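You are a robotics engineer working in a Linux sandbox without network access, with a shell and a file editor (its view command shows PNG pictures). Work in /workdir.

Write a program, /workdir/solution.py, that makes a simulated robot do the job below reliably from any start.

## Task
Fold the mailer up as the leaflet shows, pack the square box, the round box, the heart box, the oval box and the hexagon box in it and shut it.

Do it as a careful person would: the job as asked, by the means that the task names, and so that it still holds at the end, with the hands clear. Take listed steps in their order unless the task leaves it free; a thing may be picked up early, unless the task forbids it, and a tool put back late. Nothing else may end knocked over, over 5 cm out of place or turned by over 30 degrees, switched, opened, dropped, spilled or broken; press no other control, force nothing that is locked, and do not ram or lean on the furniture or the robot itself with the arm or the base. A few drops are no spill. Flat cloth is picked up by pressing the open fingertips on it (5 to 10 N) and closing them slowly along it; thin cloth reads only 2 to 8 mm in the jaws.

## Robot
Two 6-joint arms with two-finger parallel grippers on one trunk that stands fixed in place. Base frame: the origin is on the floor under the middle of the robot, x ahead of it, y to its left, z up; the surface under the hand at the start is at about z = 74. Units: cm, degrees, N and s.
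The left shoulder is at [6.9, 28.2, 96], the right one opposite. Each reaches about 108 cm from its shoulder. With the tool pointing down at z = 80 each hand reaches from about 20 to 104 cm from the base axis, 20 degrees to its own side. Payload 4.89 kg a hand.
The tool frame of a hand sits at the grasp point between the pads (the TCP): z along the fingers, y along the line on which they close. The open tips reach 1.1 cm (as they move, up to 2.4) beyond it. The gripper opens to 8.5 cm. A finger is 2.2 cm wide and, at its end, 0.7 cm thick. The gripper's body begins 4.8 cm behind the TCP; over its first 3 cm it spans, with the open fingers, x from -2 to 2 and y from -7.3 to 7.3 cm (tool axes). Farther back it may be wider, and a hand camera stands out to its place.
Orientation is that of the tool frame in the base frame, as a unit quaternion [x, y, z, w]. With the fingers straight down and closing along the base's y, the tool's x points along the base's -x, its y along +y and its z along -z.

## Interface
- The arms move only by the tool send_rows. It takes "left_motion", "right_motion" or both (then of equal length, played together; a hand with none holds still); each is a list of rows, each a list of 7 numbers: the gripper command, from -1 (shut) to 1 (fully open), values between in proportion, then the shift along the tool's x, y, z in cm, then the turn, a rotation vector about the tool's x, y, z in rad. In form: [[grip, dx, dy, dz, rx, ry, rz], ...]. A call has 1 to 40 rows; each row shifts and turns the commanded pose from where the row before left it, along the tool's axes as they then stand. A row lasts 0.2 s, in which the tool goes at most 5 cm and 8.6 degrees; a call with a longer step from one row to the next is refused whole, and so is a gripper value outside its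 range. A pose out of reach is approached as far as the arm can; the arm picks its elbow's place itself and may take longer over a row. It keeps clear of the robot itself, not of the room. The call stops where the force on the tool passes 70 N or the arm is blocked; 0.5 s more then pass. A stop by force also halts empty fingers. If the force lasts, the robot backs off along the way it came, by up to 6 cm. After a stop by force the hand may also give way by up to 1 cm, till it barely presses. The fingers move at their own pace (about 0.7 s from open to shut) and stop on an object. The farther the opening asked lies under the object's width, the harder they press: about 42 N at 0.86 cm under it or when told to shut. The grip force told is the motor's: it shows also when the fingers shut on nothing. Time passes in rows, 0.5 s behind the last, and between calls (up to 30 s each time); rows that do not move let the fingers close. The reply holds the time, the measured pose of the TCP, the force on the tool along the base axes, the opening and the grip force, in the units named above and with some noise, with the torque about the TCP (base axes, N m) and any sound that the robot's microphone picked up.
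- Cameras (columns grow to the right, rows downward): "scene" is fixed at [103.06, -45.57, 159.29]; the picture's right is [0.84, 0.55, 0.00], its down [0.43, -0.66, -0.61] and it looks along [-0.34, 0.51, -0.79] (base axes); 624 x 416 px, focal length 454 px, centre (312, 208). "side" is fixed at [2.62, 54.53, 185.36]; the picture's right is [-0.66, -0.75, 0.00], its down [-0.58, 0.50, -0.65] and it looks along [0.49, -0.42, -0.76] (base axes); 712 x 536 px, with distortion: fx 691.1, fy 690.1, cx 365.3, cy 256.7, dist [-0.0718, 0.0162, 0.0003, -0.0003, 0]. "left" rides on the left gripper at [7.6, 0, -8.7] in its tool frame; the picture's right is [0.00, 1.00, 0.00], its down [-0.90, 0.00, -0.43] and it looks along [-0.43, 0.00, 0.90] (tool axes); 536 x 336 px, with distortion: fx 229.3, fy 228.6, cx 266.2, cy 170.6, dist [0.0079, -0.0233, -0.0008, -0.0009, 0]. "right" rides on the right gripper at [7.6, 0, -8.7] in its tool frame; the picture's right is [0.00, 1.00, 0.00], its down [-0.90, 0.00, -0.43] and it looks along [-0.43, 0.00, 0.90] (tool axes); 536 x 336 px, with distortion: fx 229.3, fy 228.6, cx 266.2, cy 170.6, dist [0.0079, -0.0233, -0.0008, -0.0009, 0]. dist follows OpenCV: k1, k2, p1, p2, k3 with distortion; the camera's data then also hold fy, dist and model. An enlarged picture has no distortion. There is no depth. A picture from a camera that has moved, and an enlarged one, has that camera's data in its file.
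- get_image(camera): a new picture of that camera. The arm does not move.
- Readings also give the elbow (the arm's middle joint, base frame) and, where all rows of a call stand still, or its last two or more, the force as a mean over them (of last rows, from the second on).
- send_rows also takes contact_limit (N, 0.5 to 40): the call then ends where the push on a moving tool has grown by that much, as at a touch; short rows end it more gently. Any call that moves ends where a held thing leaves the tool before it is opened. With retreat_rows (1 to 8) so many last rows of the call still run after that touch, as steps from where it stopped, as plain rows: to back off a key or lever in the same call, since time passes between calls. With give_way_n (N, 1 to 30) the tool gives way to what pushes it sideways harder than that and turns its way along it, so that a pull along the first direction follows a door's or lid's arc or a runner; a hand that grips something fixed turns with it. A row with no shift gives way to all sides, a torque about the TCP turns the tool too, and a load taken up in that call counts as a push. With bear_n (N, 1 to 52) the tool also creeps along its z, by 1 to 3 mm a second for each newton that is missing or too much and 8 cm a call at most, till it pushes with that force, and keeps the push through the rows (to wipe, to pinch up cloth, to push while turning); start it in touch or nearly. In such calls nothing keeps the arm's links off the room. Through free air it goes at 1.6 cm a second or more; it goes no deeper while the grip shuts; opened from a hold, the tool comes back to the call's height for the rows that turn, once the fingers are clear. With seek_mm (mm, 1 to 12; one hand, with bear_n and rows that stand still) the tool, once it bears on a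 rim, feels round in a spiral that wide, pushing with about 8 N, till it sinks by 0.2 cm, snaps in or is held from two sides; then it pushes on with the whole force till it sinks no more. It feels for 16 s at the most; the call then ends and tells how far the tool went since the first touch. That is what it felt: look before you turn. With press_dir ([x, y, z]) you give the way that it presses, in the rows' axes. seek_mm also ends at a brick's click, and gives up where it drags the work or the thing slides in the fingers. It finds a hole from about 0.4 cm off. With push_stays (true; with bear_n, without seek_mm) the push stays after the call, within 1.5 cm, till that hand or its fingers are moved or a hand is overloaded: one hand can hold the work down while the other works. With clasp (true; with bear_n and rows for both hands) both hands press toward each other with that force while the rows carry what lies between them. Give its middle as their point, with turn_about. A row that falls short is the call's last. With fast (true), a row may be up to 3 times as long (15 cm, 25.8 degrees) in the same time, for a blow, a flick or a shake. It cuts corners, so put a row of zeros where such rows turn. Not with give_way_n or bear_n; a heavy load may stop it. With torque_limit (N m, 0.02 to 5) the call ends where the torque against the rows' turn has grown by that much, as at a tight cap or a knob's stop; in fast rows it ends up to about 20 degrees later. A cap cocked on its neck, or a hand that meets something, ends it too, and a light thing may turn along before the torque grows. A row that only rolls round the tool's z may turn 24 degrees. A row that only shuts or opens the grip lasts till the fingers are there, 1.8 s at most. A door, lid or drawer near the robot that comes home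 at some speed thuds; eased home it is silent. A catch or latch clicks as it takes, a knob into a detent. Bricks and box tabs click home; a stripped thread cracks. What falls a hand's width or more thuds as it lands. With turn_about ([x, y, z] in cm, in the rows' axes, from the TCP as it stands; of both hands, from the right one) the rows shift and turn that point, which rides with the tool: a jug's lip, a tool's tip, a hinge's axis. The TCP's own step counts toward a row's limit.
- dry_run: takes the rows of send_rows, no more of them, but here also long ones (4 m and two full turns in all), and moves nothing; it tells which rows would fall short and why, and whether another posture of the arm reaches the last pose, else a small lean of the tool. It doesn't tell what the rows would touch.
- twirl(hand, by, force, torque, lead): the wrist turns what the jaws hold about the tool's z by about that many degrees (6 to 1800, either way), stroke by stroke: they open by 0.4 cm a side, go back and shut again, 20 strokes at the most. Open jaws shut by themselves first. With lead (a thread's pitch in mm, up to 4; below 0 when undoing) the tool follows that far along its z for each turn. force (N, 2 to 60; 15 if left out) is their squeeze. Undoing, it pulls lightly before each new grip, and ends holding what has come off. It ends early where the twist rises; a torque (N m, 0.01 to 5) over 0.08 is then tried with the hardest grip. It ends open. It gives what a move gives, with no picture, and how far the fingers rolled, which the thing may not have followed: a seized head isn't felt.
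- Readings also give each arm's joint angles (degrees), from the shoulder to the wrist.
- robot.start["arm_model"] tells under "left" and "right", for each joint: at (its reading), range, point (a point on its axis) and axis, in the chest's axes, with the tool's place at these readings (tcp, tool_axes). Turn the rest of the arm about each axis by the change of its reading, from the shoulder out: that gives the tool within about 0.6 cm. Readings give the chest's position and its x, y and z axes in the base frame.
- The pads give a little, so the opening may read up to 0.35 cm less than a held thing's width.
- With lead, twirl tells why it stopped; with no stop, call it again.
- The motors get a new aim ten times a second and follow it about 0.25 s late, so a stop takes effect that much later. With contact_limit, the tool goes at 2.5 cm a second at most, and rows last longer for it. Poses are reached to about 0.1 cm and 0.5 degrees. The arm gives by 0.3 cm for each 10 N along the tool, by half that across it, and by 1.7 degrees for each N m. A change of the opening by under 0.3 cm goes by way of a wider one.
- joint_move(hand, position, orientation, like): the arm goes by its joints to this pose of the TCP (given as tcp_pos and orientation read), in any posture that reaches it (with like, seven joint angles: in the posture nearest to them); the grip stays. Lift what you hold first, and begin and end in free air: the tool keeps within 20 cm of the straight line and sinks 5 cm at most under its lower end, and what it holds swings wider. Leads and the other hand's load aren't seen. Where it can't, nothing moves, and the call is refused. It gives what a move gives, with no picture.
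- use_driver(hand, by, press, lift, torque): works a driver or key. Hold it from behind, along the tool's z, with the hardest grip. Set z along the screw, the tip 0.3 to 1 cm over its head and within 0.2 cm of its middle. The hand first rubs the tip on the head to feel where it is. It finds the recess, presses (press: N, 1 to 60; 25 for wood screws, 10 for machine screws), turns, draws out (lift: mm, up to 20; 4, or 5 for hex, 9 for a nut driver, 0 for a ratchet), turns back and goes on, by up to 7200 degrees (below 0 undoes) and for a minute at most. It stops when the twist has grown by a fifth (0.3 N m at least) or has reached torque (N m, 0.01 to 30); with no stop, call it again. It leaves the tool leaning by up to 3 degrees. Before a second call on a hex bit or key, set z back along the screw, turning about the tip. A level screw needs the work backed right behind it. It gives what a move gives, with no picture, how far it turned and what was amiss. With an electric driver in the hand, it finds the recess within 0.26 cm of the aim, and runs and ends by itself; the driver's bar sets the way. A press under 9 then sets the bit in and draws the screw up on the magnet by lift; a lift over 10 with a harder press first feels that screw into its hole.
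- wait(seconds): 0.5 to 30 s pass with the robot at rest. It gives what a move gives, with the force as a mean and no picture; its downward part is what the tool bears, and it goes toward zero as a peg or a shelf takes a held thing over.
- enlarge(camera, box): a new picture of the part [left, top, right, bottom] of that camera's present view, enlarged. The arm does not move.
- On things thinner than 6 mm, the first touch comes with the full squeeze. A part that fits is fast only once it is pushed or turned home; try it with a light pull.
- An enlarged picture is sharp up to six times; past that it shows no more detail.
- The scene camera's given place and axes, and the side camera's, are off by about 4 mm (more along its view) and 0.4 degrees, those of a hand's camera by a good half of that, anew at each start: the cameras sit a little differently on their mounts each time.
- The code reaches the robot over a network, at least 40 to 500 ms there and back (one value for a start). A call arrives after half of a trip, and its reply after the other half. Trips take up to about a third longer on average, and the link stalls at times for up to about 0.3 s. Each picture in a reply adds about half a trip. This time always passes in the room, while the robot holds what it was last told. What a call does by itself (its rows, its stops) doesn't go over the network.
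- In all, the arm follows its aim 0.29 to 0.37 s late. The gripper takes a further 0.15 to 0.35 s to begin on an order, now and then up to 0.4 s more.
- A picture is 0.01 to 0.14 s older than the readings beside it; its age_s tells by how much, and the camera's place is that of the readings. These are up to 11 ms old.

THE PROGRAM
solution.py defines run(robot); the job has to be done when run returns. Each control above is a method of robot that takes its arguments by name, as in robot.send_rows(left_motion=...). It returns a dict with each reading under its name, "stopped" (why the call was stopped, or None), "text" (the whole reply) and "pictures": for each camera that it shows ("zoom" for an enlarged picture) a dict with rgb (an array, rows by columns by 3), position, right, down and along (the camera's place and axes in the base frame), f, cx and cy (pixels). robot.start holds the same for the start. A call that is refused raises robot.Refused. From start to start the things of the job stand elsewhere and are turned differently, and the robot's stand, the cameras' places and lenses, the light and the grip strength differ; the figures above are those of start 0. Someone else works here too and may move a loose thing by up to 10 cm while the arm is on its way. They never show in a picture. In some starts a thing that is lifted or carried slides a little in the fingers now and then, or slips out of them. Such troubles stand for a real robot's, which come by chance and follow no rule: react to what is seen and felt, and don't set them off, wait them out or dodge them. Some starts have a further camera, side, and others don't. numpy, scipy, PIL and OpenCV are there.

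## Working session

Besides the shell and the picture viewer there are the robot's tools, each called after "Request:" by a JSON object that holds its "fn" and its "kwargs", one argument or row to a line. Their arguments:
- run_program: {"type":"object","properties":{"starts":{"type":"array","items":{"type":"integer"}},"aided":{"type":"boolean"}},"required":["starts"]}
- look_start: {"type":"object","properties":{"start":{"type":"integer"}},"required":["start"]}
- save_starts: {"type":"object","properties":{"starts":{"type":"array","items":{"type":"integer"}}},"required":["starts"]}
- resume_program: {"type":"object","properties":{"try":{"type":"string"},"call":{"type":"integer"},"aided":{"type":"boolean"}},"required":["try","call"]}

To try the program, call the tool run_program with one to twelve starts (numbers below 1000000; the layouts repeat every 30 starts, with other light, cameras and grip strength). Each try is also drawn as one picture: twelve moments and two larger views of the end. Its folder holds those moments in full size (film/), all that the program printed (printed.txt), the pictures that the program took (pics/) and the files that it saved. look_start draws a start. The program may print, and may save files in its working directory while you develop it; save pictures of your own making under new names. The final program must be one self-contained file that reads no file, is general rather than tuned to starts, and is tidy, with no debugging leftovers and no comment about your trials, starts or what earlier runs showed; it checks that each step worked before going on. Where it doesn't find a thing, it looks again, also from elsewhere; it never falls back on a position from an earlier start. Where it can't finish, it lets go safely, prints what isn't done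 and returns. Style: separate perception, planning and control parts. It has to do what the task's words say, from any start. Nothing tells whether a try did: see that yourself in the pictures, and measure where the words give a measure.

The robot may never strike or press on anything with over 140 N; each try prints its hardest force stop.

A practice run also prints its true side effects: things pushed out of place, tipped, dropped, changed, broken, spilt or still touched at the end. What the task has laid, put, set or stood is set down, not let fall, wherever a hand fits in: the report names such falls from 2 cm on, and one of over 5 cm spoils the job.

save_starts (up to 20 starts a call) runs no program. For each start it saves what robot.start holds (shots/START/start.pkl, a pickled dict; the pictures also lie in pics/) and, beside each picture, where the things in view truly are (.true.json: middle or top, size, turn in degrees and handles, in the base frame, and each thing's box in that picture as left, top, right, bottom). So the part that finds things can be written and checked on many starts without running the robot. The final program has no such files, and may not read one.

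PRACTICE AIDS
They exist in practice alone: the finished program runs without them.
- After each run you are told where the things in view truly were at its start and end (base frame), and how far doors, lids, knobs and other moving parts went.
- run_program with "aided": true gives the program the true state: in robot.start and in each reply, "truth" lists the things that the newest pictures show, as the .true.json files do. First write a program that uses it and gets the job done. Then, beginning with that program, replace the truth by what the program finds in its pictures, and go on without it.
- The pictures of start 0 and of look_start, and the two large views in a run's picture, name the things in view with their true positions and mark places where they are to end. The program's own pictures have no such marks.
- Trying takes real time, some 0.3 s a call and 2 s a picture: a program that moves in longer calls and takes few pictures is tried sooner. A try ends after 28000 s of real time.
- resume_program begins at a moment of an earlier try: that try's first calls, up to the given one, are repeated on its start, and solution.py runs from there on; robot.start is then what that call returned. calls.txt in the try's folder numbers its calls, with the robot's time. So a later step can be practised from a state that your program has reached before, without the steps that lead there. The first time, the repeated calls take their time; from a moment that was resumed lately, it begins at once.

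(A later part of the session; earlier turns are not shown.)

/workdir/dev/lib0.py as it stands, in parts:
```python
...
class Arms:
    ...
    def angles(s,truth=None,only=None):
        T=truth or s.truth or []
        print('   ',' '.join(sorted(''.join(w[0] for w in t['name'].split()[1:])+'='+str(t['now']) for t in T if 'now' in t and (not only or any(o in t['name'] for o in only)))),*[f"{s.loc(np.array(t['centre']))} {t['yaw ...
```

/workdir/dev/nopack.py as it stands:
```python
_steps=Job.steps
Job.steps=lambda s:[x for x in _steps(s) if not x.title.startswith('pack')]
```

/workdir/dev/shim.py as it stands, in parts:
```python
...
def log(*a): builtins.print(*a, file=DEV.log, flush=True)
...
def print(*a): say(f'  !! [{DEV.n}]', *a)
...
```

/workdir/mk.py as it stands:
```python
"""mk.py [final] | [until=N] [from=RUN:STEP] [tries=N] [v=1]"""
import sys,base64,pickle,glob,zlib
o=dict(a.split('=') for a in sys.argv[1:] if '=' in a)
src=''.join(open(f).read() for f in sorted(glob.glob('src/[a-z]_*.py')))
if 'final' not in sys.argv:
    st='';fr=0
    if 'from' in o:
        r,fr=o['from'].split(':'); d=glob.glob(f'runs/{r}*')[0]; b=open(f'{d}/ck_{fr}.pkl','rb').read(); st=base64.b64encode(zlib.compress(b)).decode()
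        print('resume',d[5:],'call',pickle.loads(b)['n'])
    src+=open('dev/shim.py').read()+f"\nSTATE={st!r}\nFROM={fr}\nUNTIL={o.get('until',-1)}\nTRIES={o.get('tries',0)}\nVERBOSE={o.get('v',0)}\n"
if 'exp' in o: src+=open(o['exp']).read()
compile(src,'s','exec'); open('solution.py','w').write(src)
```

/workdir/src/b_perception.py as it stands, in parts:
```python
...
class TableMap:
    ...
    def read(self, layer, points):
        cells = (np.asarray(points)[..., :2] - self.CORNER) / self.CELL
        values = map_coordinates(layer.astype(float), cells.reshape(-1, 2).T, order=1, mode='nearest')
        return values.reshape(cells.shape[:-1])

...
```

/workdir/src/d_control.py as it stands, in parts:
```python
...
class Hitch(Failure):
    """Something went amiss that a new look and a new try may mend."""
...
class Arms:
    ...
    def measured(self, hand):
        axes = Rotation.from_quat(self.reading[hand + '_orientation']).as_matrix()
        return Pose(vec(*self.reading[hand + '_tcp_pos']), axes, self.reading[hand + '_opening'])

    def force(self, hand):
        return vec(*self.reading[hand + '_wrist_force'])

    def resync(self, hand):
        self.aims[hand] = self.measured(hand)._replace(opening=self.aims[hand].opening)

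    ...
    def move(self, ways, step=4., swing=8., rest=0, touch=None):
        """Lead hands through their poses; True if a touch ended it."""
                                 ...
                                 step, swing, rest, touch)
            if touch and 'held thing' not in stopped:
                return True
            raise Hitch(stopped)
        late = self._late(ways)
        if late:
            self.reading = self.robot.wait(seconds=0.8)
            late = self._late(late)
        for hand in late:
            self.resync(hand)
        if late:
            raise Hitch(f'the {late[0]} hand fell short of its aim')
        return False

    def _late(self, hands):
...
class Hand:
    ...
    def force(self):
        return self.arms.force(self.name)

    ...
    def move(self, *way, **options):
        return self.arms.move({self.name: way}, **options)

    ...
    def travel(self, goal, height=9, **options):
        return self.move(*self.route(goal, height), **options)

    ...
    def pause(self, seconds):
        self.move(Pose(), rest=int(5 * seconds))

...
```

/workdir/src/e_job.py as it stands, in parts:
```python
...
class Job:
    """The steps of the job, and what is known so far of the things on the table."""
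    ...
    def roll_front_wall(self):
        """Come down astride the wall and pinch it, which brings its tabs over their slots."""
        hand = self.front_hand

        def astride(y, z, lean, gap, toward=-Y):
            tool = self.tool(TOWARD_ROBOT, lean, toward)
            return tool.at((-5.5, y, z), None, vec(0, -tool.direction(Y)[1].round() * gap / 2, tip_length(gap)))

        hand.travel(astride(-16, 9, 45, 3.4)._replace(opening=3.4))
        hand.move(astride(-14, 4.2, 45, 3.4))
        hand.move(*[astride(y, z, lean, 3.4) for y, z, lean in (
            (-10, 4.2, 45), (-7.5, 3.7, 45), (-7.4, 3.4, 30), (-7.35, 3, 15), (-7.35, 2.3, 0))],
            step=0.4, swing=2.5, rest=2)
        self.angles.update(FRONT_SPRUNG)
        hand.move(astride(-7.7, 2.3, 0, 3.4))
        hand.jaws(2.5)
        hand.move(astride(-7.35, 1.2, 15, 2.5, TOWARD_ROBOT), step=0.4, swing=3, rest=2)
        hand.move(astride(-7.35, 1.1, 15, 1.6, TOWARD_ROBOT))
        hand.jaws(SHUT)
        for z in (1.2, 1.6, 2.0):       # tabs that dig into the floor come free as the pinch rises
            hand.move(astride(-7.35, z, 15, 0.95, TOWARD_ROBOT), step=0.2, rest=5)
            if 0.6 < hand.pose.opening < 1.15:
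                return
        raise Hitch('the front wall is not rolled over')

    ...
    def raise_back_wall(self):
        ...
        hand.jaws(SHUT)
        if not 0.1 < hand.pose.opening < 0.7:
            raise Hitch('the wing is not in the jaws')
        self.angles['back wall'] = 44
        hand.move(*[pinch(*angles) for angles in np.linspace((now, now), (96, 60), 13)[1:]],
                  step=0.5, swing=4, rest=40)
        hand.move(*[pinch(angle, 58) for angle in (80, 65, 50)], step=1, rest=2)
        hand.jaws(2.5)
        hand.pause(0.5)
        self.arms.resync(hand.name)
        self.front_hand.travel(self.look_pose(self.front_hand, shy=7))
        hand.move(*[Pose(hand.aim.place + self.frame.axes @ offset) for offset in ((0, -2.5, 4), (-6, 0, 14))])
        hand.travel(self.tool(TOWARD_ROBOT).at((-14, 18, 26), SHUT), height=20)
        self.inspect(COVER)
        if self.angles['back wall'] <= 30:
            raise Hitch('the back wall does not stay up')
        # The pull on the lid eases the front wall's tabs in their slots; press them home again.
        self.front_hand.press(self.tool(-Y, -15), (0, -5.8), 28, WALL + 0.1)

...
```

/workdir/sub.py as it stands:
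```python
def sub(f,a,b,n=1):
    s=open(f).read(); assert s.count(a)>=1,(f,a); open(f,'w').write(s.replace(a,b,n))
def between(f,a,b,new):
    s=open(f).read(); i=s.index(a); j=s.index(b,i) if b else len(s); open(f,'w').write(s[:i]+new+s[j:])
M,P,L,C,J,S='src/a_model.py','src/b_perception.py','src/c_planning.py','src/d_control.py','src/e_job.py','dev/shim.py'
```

View /workdir/runs/076_start57/film.png

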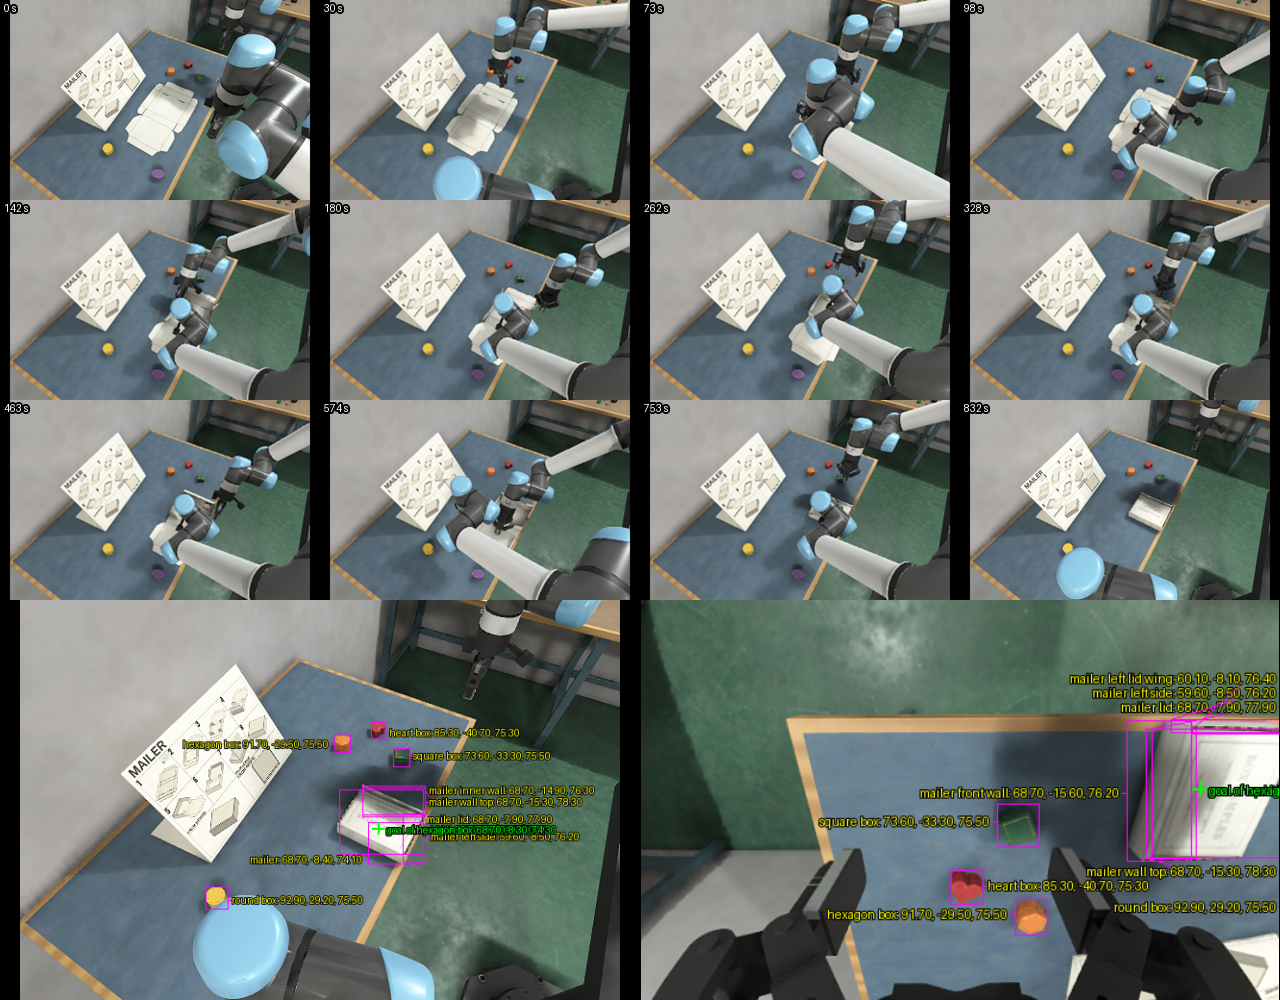

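```bash
cd /workdir && f(){ sed -n "/^\[$2\]/,/^\[$3\]/p" runs/$1/log.txt | grep " r[0-9]* p=" | sed -E 's/ a=\[[^]]*\] \[[^]]*\] \[[^]]*\]//' | cut -c1-290; echo; }; f 076_start57 141 148; f 076_start57 174 180; f 076_start57 206 213; f 076_start28 140 149; grep -n "FRONT_" src/a_model.py; python3 - <<'E'
import re,glob
for f in sorted(glob.glob('/workdir/runs/0[5-7]*/log.txt')):
    L=[l for l in open(f) if re.match(r'\[\d+\] \d+ [lr][1-9]',l)]
    for i,l in enumerate(L):
        if re.match(r'\[\d+\] \d+ [lr]37 p=\[-5\.\d+ +-[56]',l):
            print(f[14:-8],' '.join(re.search(r'o=(\S+)',x)[1]+('*' if 'held' in x else '') for x in L[i:i+9]))
E
```

```text
[141] 349 r37 p=[-5.6  -5.82  4.92] e=[-0.1  -0.17  0.31] F=[-0.6  3.4 13.4] o=3.8/9
[142] 350 r1 p=[-5.59 -5.86  4.84] e=[-0.09  0.14  0.23] F=[ 0.99 10.9  12.6 ] o=3.68/8
[143] 351 r1 p=[-5.6  -5.92  4.87] e=[-0.1   0.08  0.26] F=[-0.5 -2.1  4.1] o=3.43/23 stopped in row 1 (right hand): the held thing left the tool; the commanded pose is now the measured one
[144] 353 r1 p=[-5.55 -6.04  4.88] e=[-0.05 -0.04  0.27] F=[-3.7 -2.2  8.2] o=3.0/11
[145] 354 r7 p=[-5.86 -6.02  3.84] e=[0.26 0.08 0.34] F=[ 0.7 -0.5  2.2] o=4.04/13 stopped in row 6 (right hand): the held thing left the tool; the commanded pose is now the measured one
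[146] 356 r6 p=[-6.02 -6.04  3.81] e=[0.1  0.06 0.31] F=[5.3 2.  1.5] o=3.66/36
[147] 357 r1 p=[-6.03 -6.1   3.73] e=[0.1  0.45 0.29] F=[ 5.19 11.3   1.5 ] o=3.6/35
[148] 358 r1 p=[-6.06 -6.17  3.63] e=[0.07 0.38 0.19] F=[ 4.49 11.8  -0.4 ] o=3.6/33

[174] 416 r37 p=[-5.49 -6.03  6.4 ] e=[ 0.01 -0.38  1.79] F=[-10.69 -15.11  38.3 ] o=3.82/14
[175] 417 r1 p=[-5.49 -6.11  6.37] e=[ 0.01 -0.11  1.76] F=[-6.49 -9.8  36.8 ] o=3.82/13
[176] 418 r1 p=[-5.45 -6.03  6.41] e=[ 0.05 -0.03  1.8 ] F=[-8.5 -6.2 37.6] o=2.71/12
[177] 421 r7 p=[-6.13 -6.18  3.81] e=[-0.01 -0.08  0.31] F=[-1.2 -0.7  1.5] o=2.57/2 stopped in row 7 (right hand): the held thing left the tool; the commanded pose is now the measured one
[178] 422 r6 p=[-6.06 -6.16  3.59] e=[ 0.06 -0.06  0.09] F=[ 2.2 -2.   0. ] o=3.91/37
[179] 424 r1 p=[-6.04 -6.23  3.56] e=[0.09 0.32 0.12] F=[2.7 7.7 0.2] o=3.91/37
[180] 424 r1 p=[-6.04 -6.26  3.55] e=[0.09 0.29 0.11] F=[3.3 8.8 0.1] o=3.91/36

[206] 484 r37 p=[-5.56 -5.83  4.89] e=[-0.06 -0.18  0.28] F=[-0.03 -4.6   3.3 ] o=3.49/2
[207] 485 r1 p=[-5.59 -6.04  4.83] e=[-0.09 -0.04  0.22] F=[ 0.8  -0.01  2.4 ] o=3.39/1
[208] 486 r1 p=[-5.56 -6.29  4.86] e=[-0.06 -0.29  0.25] F=[-1.83 -4.99  3.5 ] o=2.56/5
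[209] 487 r7 p=[-5.77 -6.28  4.4 ] e=[ 0.35 -0.18  0.9 ] F=[-0.9   0.61 -0.1 ] o=2.86/1 stopped in row 4 (right hand): the held thing left the tool; the commanded pose is now the measured one
[210] 490 r6 p=[-6.06 -6.11  3.48] e=[ 0.06 -0.01 -0.02] F=[0.42 2.6  0.3 ] o=3.1/21
[211] 491 r1 p=[-6.03 -6.35  3.38] e=[ 0.1   0.2  -0.06] F=[ 2.95  8.08 -0.7 ] o=2.99/18
[212] 492 r1 p=[-6.15 -6.99  3.3 ] e=[-0.03 -0.44 -0.14] F=[ -3.09 -13.18   0.4 ] o=1.28/31
[213] 494 r7 p=[-6.16 -7.16  3.3 ] e=[-0.03 -0.29 -0.24] F=[-3.64 -6.58  0.5 ] o=0.92/26

[140] 398 r37 p=[-5.52 -5.7   4.84] e=[-0.02 -0.05  0.23] F=[-0.09  3.3   9.9 ] o=3.83/6
[141] 399 r1 p=[-5.44 -5.76  4.93] e=[0.06 0.24 0.32] F=[-1.97 -0.51  5.1 ] o=3.73/3 stopped in row 1 (right hand): the held thing left the tool; the commanded pose is now the measured one
[142] 401 r1 p=[-5.45 -5.84  4.84] e=[0.05 0.16 0.23] F=[0.83 4.75 8.4 ] o=3.69/4
[143] 402 r1 p=[-5.44 -5.96  4.85] e=[0.06 0.04 0.24] F=[-0.07  1.2   9.3 ] o=3.14/10
[144] 405 r7 p=[-6.14 -6.04  3.53] e=[-0.02  0.06  0.03] F=[-0.48  1.48  3.  ] o=2.44/1 stopped in row 7 (right hand): the held thing left the tool; the commanded pose is now the measured one
[145] 407 r6 p=[-6.18 -6.09  3.47] e=[-0.06  0.01 -0.03] F=[-0.47  4.78 -0.2 ] o=2.64/3
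[146] 409 r1 p=[-6.19 -6.38  3.36] e=[-0.06  0.17 -0.08] F=[0.15 0.81 2.3 ] o=2.53/1 stopped in row 1 (right hand): the held thing left the tool; the commanded pose is now the measured one
[147] 410 r1 p=[-6.18 -6.43  3.27] e=[-0.05  0.12 -0.17] F=[-0.44  4.28 -1.3 ] o=2.61/2
[148] 411 r1 p=[-6.14 -6.76  3.32] e=[-0.01 -0.21 -0.12] F=[-1.56 -6.   -0.2 ] o=1.13/24
[149] 414 r7 p=[-6.15 -6.85  3.3 ] e=[-0.03  0.02 -0.24] F=[-2.89 -0.26 -3.1 ] o=0.91/25

122:FRONT_FLAT, FRONT_CREASED, FRONT_RAISED, FRONT_SPRUNG, FRONT_LOCKED = (
052_start0 3.72 3.59* 0.01 3.54 2.54 2.48 2.48 0.93 0.93
052_start13 3.46 3.43 2.61 2.57 2.68 1.36 0.93 0.01 0.01
052_start3 3.74 3.71 2.53 2.62 2.71 2.15 1.84 0.96 0.01
052_start5 3.46 3.46 2.52 2.45 2.57 0.93 0.93 0.0 0.0
053_start1 3.59/4 3.59/4 2.53/2 2.53/2 2.64/6 0.92/44 0.92/44 0.0/33 0.0/34
053_start13 3.56/2 3.53/2 2.53/0 2.54/1 2.68/6 1.33/37 0.9/38 0.02/31 0.02/28
053_start2 3.51/1 3.48/1 2.58/3 2.55/2 2.6/5 1.33/38 0.93/38 0.02/28 0.02/29
053_start5 3.56/2 3.56/2 2.55/1 2.6/2 2.67/5 1.36/41 0.91/42 0.02/34 0.02/32
054_start10 3.45/1 3.45/3 2.56/3 2.5/2 2.63/6 0.96/34 0.96/34 0.0/27 0.0/24
054_start11 3.74/7 3.59/2* 0.01/28 3.65/4 2.86/9 2.63/3 2.51/1* 0.01/28 2.51/2
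054_start2 3.56/3 3.93/1* 0.02/29 3.49/2 2.64/4 2.58/3* 0.02/29 2.54/2 2.53/3
054_start4 3.54/1 3.54/2 2.53/2 2.48/2 2.64/5 0.88/37 0.88/38 0.0/30 0.0/28
054_start6 3.73/2 3.73/3 2.54/1 2.54/1 2.55/2 0.95/25 0.95/25 0.0/20 0.0/15
054_start7 3.64/3 3.56/1* 0.02/20 3.61/2 2.57/1* 0.02/21 2.57/1 2.57/1 2.64/3
054_start8 3.4/1 3.46/3 2.51/3 2.51/2 2.59/6 0.95/41 0.91/41 0.02/33 0.02/30
054_start9 3.59/3 3.59/4 2.53/1 2.58/3 2.65/6 1.69/42 0.91/43 0.01/34 0.01/33
055_start12 3.62/4 3.61/4 2.56/2 2.5/3 2.55/4 0.92/40 0.92/40 0.0/32 0.0/30
055_start14 3.5/1 3.41/1 2.59/3 2.57/2 2.65/6 0.94/40 0.92/40 0.0/30 0.0/30
055_start15 3.41/0 3.45/3 2.7/5 2.71/3* 0.02/16* 2.62/3* 0.02/15 2.62/2 2.63/2*
055_start16 3.46/1 3.51/2 2.69/4 2.55/2 2.76/5 1.99/20 0.96/21 0.0/16 0.0/11
056_start12 3.39/1 3.43/2 2.62/4 2.6/1 2.67/5 1.72/40 0.92/39 0.0/32 0.0/30
056_start14 3.52/1 3.41/2 2.54/2 2.54/2 2.57/5 1.78/39 0.96/40 0.03/32 0.03/30
056_start15 3.44/1 3.48/2 2.69/5 2.7/4* 0.0/16* 2.7/4* 0.0/15 2.62/2 2.56/2*
056_start16 3.62/1 3.41/1 2.71/3 2.71/3* 0.02/11* 2.71/3* 0.02/11 2.66/2 2.55/2
057_start14 3.41/1 3.46/2 2.54/3 2.54/1 2.69/5 0.92/40 0.92/40 0.0/28 0.0/30
057_start17 3.46/1 3.44/2 2.63/3 2.6/1 2.72/6 1.4/38 0.91/39 0.02/31 0.02/29
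057_start18 3.73/2 3.73/3 4.01/1* 0.0/13 2.6/2 2.65/4* 0.0/13* 2.62/2* 0.0/13
057_start19 3.81/7 3.65/2* 0.0/25 3.72/3 2.68/4 3.91/2* 0.0/25* 2.46/3* 0.0/24
058_start14 3.6/2 3.57/3 2.46/1 2.54/1 2.54/2 0.92/40 0.92/40 0.0/24 0.0/30
058_start17 3.43/1 3.49/3 2.5/3 2.57/3 2.69/8 1.82/39 0.97/39 0.0/31 0.0/29
058_start18 3.65/3 3.58/1* 0.0/13 3.58/2 2.65/2* 0.0/13 2.65/2 3.98/0* 0.0/13
058_start19 3.39/1 3.44/2 2.64/3 2.59/2 2.7/6 1.79/34 0.97/35 0.0/28 0.0/25
059_start14 3.4/1 3.47/2 2.51/4 2.87/1* 0.0/30 2.57/1 2.6/2 0.98/40 0.92/40
059_start17 3.62/5 3.62/4 2.54/1 2.63/4 2.71/7 1.81/39 0.97/39 0.0/29 0.0/29
059_start18 3.66/2 3.64/1* 0.0/13 3.64/2 2.35/3 2.93/3* 0.0/13* 2.7/3* 0.0/13*
059_start19 3.75/6 3.63/1* 0.0/25 3.71/4 2.96/11 2.4/2* 0.0/24 2.56/2 2.51/1
060_start30 3.43/1 3.46/3 2.63/4 2.56/2 2.75/6 1.91/27 0.93/27 0.01/22 0.01/17
060_start31 3.43/2 3.43/1 2.69/5 2.59/3* 0.0/34 2.66/3 2.61/2* 0.0/33 2.54/2
060_start32 3.73/5 3.65/2* 0.02/25 3.73/6 2.71/6 2.9/5* 0.02/25* 2.66/3* 0.02/25
060_start33 3.42/0 3.46/3 2.59/4 2.59/4* 0.0/28 2.53/2 2.53/2 1.82/37 0.93/38
060_start34 3.38/0 3.45/2 2.53/4 2.83/1* 0.0/30 2.51/2 2.44/1* 0.0/30 2.47/2
060_start35 3.72/3 3.56/2* 0.01/20 3.65/2 2.64/4 2.52/2* 0.01/20 2.52/2 2.48/2
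060_start36 3.43/1 3.49/2 2.6/3 2.55/0 2.69/4 1.12/22 0.96/23 0.01/18 0.01/13
060_start37 3.4/1 3.42/1 2.48/5 2.83/2* 0.01/33 2.63/5 2.45/2 1.92/42 0.98/43
060_start38 3.74/5 3.55/1* 0.01/26 3.59/2 2.57/2 2.55/1* 0.01/27 2.46/1 2.52/3
060_start39 3.46/0 3.51/2 2.64/2 2.64/2 2.8/6 1.95/22 0.96/22 0.0/16 0.0/12
061_start11 3.74/6 3.71/3* 0.0/28* 3.71/4* 0.0/28* 3.6/1* 0.0/27 3.65/4 2.86/8
061_start13 3.59/3 3.51/2* 3.51/2 0.0/28 2.53/2* 2.53/3 0.0/28 2.44/1 2.49/2
061_start16 3.78/3 3.57/1* 0.0/12 3.73/3 2.95/1* 0.0/12 2.61/1 2.56/2 2.64/3
062_start11 3.72/6 3.6/2* 0.0/28 3.67/4 2.76/7 2.51/3* 0.0/28 2.49/2 2.49/2
062_start13 3.53/2 3.47/1 2.47/4 2.88/2* 2.6/4 0.0/28 2.46/2* 2.51/2 0.0/28
062_start16 3.8/4 3.61/1* 0.02/11 3.36/1 2.72/3 2.61/2* 0.02/11 2.61/2 2.61/3
063_start40 3.8/3 3.78/4 2.83/3 2.63/2 2.81/7 1.95/25 0.93/26 0.0/21 0.0/16
063_start41 3.58/3 3.99/1* 0.0/21 3.53/1 2.69/4 2.63/3* 0.0/21 2.56/2 2.56/2
063_start42 3.44/1 3.5/3 2.56/3 2.5/2 2.61/5 0.94/38 0.94/38 0.04/22 0.04/28
063_start44 3.47/1 3.47/3 2.58/3 2.58/3 2.68/8 1.4/35 0.91/36 0.02/29 0.02/26
063_start45 3.75/3 3.75/3 2.52/1 2.52/2 2.56/3 0.93/27 0.93/26 0.0/22 0.0/17
063_start46 3.72/6 3.56/1* 0.0/31 3.65/3 2.9/9 2.52/2* 0.0/31 2.52/2 2.43/2
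063_start47 3.68/3 3.5/1* 0.02/19 3.45/3 2.63/3 2.59/3* 0.02/19 2.59/3 2.51/2
063_start48 3.61/5 3.5/2* 0.01/33 3.38/1 2.59/4 2.59/4* 0.01/32 2.59/4 2.55/2
063_start49 3.71/3 3.59/1* 0.0/20 3.67/3 2.59/2 2.59/2* 0.0/20 2.49/1 2.54/3
064_start43 3.63/4 3.79/4* 3.55/1 0.01/25 2.55/3* 2.59/3 0.01/25 2.49/1 2.57/3
064_start48 3.58/3 3.45/1* 0.0/33 3.36/1 2.62/3 2.62/4* 0.0/32 2.57/3 2.53/2
066_start48 3.42/0 3.42/1 2.48/4 2.81/2* 0.0/33 2.41/3 2.85/1* 0.0/32 2.58/2
067_start103 3.41/1 3.47/2 2.56/4 2.56/4 2.65/8 1.78/38 0.96/37 0.02/30 0.02/28
067_start60 3.45/1 3.51/2 2.65/4 2.61/3* 0.0/16 2.55/2 2.6/4 1.74/26 0.94/26
067_start65 3.46/1 3.46/1 2.7/4 2.6/2* 0.02/22 2.6/2 2.56/1 0.93/32 0.93/32
067_start73 3.62/4 4.01/1* 3.57/2 0.0/33 2.4/1 2.56/2 2.61/2 0.91/43 0.91/43
067_start76 3.66/2 3.6/2 2.64/2* 0.03/14 2.64/4 3.36/4* 0.03/14 2.74/4 2.57/2*
067_start78 3.75/2 3.72/2 2.52/1 2.52/1 2.54/2 0.87/22 0.87/21 0.0/17 0.0/12
068_start61 3.4/1 3.44/2 2.57/3 2.57/3 2.67/7 0.96/29 0.92/29 0.01/22 0.01/20
068_start62 3.48/2 3.49/2 2.51/2 2.6/3 2.69/6 1.85/34 0.96/33 0.0/27 0.0/24
068_start63 3.42/2 3.49/3 2.55/3 2.55/3 2.69/7 0.93/34 0.93/34 0.0/25 0.0/24
068_start64 3.42/1 3.48/3 2.54/3 2.53/2 2.63/6 0.94/38 0.94/38 0.0/26 0.0/28
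068_start66 3.61/3 3.56/4 2.55/1* 0.0/25 2.55/1 2.55/2 2.55/3 0.91/35 0.91/35
068_start67 3.77/3 3.75/3 2.62/2* 0.02/16 2.57/1 2.59/2 2.65/3 0.95/25 0.91/26
068_start68 3.45/1 3.47/2 2.63/1 2.6/2* 0.0/12* 2.65/2* 0.0/12 2.68/3 2.58/1*
068_start69 3.58/2 3.54/2 2.5/1 2.54/1 2.62/6 0.97/41 0.96/41 0.0/33 0.0/31
068_start70 3.7/4 3.56/1* 0.03/33 3.56/2 2.5/2* 0.03/33 2.55/2 2.52/1 2.48/2
068_start71 3.79/5 3.72/5 2.76/5 2.59/2* 0.0/23 2.57/2 2.57/3 1.08/32 0.92/33
071_start21 3.61/3 3.56/2* 0.0/34 3.56/2 2.53/2 2.48/1 2.53/1 0.91/44 0.91/44
071_start27 3.39/1 3.48/2 2.57/2 2.57/2 2.68/7 0.94/33 0.93/33 0.0/19 0.0/24
071_start28 3.78/3 3.78/3 3.94/1* 0.0/16 2.67/4 2.62/3* 0.0/14 2.59/2 2.54/2
073_start21 3.61/2 3.56/2 2.55/2* 0.03/34 2.55/3 2.48/1 2.48/2 0.95/44 0.95/44
073_start27 3.38/1 3.49/3 2.56/2 2.53/2 2.68/7 0.96/33 0.94/33 0.02/25 0.02/23
074_start20 3.56/1 3.56/1 2.55/0 2.55/1 2.64/4 1.81/38 0.92/39 0.0/30 0.0/29
074_start24 3.82/3 3.82/4 2.93/5 3.95/0* 2.61/2 0.0/14 2.53/2 2.01/24 0.97/23
074_start27 3.44/1 3.44/2 2.52/3 2.87/2* 0.0/24 2.49/3 2.86/1* 0.0/22* 2.51/2*
074_start28 3.78/4 3.78/4 2.55/2 2.6/1 2.62/3 0.94/24 0.94/25 0.02/20 0.02/15
075_start21 3.65/4 3.65/6 2.62/2* 0.0/34 2.52/1 2.52/1 2.55/3 0.92/43 0.92/44
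075_start23 3.53/1 3.49/2 2.61/2 2.55/1 2.55/2 0.9/26 0.9/26 0.0/19 0.0/16
075_start27 3.41/0 3.49/3 2.64/4 2.62/3* 0.0/23 2.56/2 2.56/3 1.31/32 0.93/33
075_start28 3.86/4 3.92/4 2.42/2* 0.0/16 2.66/3 2.62/3* 0.0/15 2.53/1 2.52/2
075_start74 3.84/5 3.69/2* 0.0/29 3.63/2 2.58/2* 0.0/29 2.58/3 2.58/2 2.55/2
076_start27 3.41/0 3.49/2 2.57/2 2.51/2 2.67/7 0.95/33 0.96/33 0.0/27 0.0/23
076_start28 3.83/6 3.73/3* 0.0/15 3.69/4 3.14/10 2.44/1* 0.0/15 2.64/3 2.53/1*
076_start57 3.8/9 3.68/8 3.43/23* 0.0/28 3.0/11 4.04/13* 0.0/28 3.66/36 3.6/35
076_start57 3.82/14 3.82/13 2.71/12 2.57/2* 0.0/28 3.91/37 3.91/37 3.91/36 3.91/37
076_start57 3.49/2 3.39/1 2.56/5 2.86/1* 0.0/28 3.1/21 2.99/18 1.28/31 0.92/26
```

```bash
cd /workdir && sed -n 95,150p src/a_model.py; python3 - <<'E'
import re,glob,numpy as np
rows=[]
for f in sorted(glob.glob('/workdir/runs/0[5-7]*/log.txt')):
    for l in open(f):
        m=re.match(r'\[\d+\] \d+ [lr]37 p=\[(-5\.\d+ +-[56].*?)\] e=\[(.*?)\] F=\[(.*?)\] o=([\d.]+)',l)
        if m: rows.append((f[14:-8],np.array(m[2].split(),float),np.array(m[3].split(),float),float(m[4])))
rows.sort(key=lambda r:-r[2][2])
for r in rows[:14]: print(*r)
print(np.percentile([r[2][2] for r in rows],[10,50,90]))
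E
sed -n '/==== 3/,/==== 4/p' runs/050_start3/log.txt | grep -v BOX | cut -c1-200 | grep -B12 -A3 "not rolled"
```

```text
    panels = {
        'floor': Panel(None, None, None, both([(FLOOR_X, -FLOOR_Y), (FLOOR_X, FLOOR_Y)])),
        'front wall': Panel('floor', -FLOOR_Y * Y, -Y, both([(9.3, -11.25), (9.3, -FLOOR_Y)])),
        'wall top': Panel('front wall', -11.25 * Y, -Y, both([(9.0, -11.92), (9.0, -11.25)])),
        'inner wall': Panel('wall top', -11.92 * Y, -Y, both([
            (3.15, -15.9), (3.6, -16.24), (6.35, -16.24), (6.9, -15.9), (8.55, -15.9), (8.85, -11.92)])),
        'back wall': Panel('floor', FLOOR_Y * Y, Y, both([(9.25, FLOOR_Y), (9.25, LID_Y)])),
        'lid': Panel('back wall', LID_Y * Y, Y, both([(LID_X, LID_Y), (LID_X, FLAP_Y)])),
        'flap': Panel('lid', FLAP_Y * Y, Y, both([(8.1, FLAP_Y), (7.05, 27.8)])),
    }
    for place, s in (('near', -1), ('far', 1)):
        side, mirror = place + ' side', vec(s, 1)
        panels[side] = Panel('floor', s * FLOOR_X * X, s * X, mirror * [
            (FLOOR_X, -EAR_Y), (13.27, -EAR_Y), (13.27, EAR_Y), (FLOOR_X, EAR_Y)])
        panels[place + ' front ear'] = Panel(side, -EAR_Y * Y, -Y, mirror * [
            (9.55, -12.2), (12.05, -12.2), (13.08, -10.3), (13.08, -EAR_Y), (9.55, -EAR_Y)])
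        panels[place + ' back ear'] = Panel(side, EAR_Y * Y, Y, mirror * [
            (9.55, EAR_Y), (13.08, EAR_Y), (13.08, 9.65), (12.05, 11.6), (9.55, 11.6)])
        panels[place + ' wing'] = Panel('lid', s * LID_X * X, s * X, mirror * [
            (LID_X, 11.8), (9.57, 12.1), (10.4, 12.75), (11.3, 13.9), (12, 15.3), (12, 22.45), (LID_X, 23.7)])
    return panels


PANELS = _panels()
BLANK_MIDDLE = vec(0, 6, 0)

# The three creases of the front wall, at the stages of its folding.
FRONT_FLAT, FRONT_CREASED, FRONT_RAISED, FRONT_SPRUNG, FRONT_LOCKED = (
    dict(zip(('front wall', 'wall top', 'inner wall'), angles))
    for angles in ((0, 0, 0), (0, 10, 24), (46, 12, 30), (52, 35, 68), (89, 89, 90)))


def panel_poses(frame, angles):
    """For each panel, the rotation and shift that take it from the flat blank into the room."""
    poses = {}
    for name, panel in PANELS.items():
        if panel.parent is None:
            poses[name] = frame.axes, frame.world([0, 0, CARD / 2])
        else:
            axes, origin = poses[panel.parent]
            fold = turn(np.cross(panel.outward, Z), angles.get(name, 0))
            poses[name] = axes @ fold, origin + axes @ (panel.hinge - fold @ panel.hinge)
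    return poses


def panel_polygons(frame, angles=None):
    """The outlines of the panels in the room; without angles, those of the flat blank."""
    return [solid(PANELS[name].outline) @ axes.T + origin
            for name, (axes, origin) in panel_poses(frame, angles or {}).items()]


# A grip is the direction in which the jaws close, the width there and the point to hold.
Grip = namedtuple('Grip', 'angle width point')
Shape = namedtuple('Shape', 'outline height period grips hue hue_range saturation')


076_start57 [ 0.01 -0.38  1.79] [-10.69 -15.11  38.3 ] 3.82
076_start57 [-0.1  -0.17  0.31] [-0.6  3.4 13.4] 3.8
061_start11 [ 0.11 -0.1   0.52] [ 1.08  4.23 12.6 ] 3.74
062_start11 [ 0.03 -0.1   0.48] [-0.35  3.8  12.4 ] 3.72
057_start19 [-0.04 -0.13  0.45] [-0.02  1.2  12.2 ] 3.81
054_start11 [ 0.1  -0.08  0.59] [-1.42  2.89 12.  ] 3.74
059_start19 [ 0.09 -0.05  0.61] [-1.47  4.68 11.9 ] 3.75
055_start12 [-0.02 -0.03  0.69] [-1.71  5.6  11.7 ] 3.62
060_start32 [-0.05 -0.05  0.6 ] [-0.84  5.67 11.3 ] 3.73
063_start46 [ 0.05 -0.11  0.52] [-1.4   1.61 10.9 ] 3.72
060_start38 [ 0.03 -0.07  0.33] [-2.89 -0.35 10.3 ] 3.74
076_start28 [-0.02 -0.05  0.23] [-0.09  3.3   9.9 ] 3.83
068_start71 [ 0.08 -0.04  0.47] [-1.06  6.68  9.7 ] 3.79
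052_start0 [ 0.11 -0.07  0.26] [-1.02  6.41  9.6 ] 3.72
[ 3.48  6.3  10.42]
```

```bash
cd /workdir && python3 - <<'E'
from sub import *
sub(C,'''        for hand in late:
            self.resync(hand)
        if late:
            raise Hitch(f'the {late[0]} hand fell short of its aim')
        return False
''','''        for hand in ways:
            if hand in late or self._askew(hand):
                self.resync(hand)
        if late:
            raise Hitch(f'the {late[0]} hand fell short of its aim')
        return False

    def _askew(self, hand):
        """Whether a free tool is turned off its aim, as it may be after letting go of card under strain."""
        error = np.degrees(Rotation.from_matrix(self.measured(hand).axes @ self.aims[hand].axes.T).magnitude())
        return np.linalg.norm(self.force(hand)) < 3 and error > 1.2 + 2 * np.linalg.norm(self.reading[hand + '_moment'])
''')
sub(J,'''        hand.pause(0.5)
        self.arms.resync(hand.name)
        self.front_hand''','''        hand.pause(0.5)
        self.front_hand''')
sub(J,'''        hand.travel(astride(-16, 9, 45, 3.4)._replace(opening=3.4))
        hand.move(astride(-14, 4.2, 45, 3.4))
        hand.move(*[astride(y, z, lean, 3.4) for y, z, lean in (
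            (-10, 4.2, 45), (-7.5, 3.7, 45)''','''        catch = 4.2 if self.angles['inner wall'] < 50 else 3.3      # a wall that has sprung back stands lower
        hand.travel(astride(-16, 9, 45, 3.4)._replace(opening=3.4))
        hand.move(astride(-14, catch, 45, 3.4))
        hand.move(*[astride(y, z, lean, 3.4) for y, z, lean in (
            (-10, catch, 45), (-7.5, 3.7, 45)''')
open('dev/reroll.py','w').write(open('dev/nopack.py').read()+'''
_roll=Job.roll_front_wall
def roll(s):
    _roll(s)
    if s.attempt<2: raise Hitch('TEST reroll')
Job.roll_front_wall=roll
''')
E
awk 'length>120' src/*.py; python3 mk.py v=1 until=3 exp=dev/reroll.py
```

```text
(no output)
```

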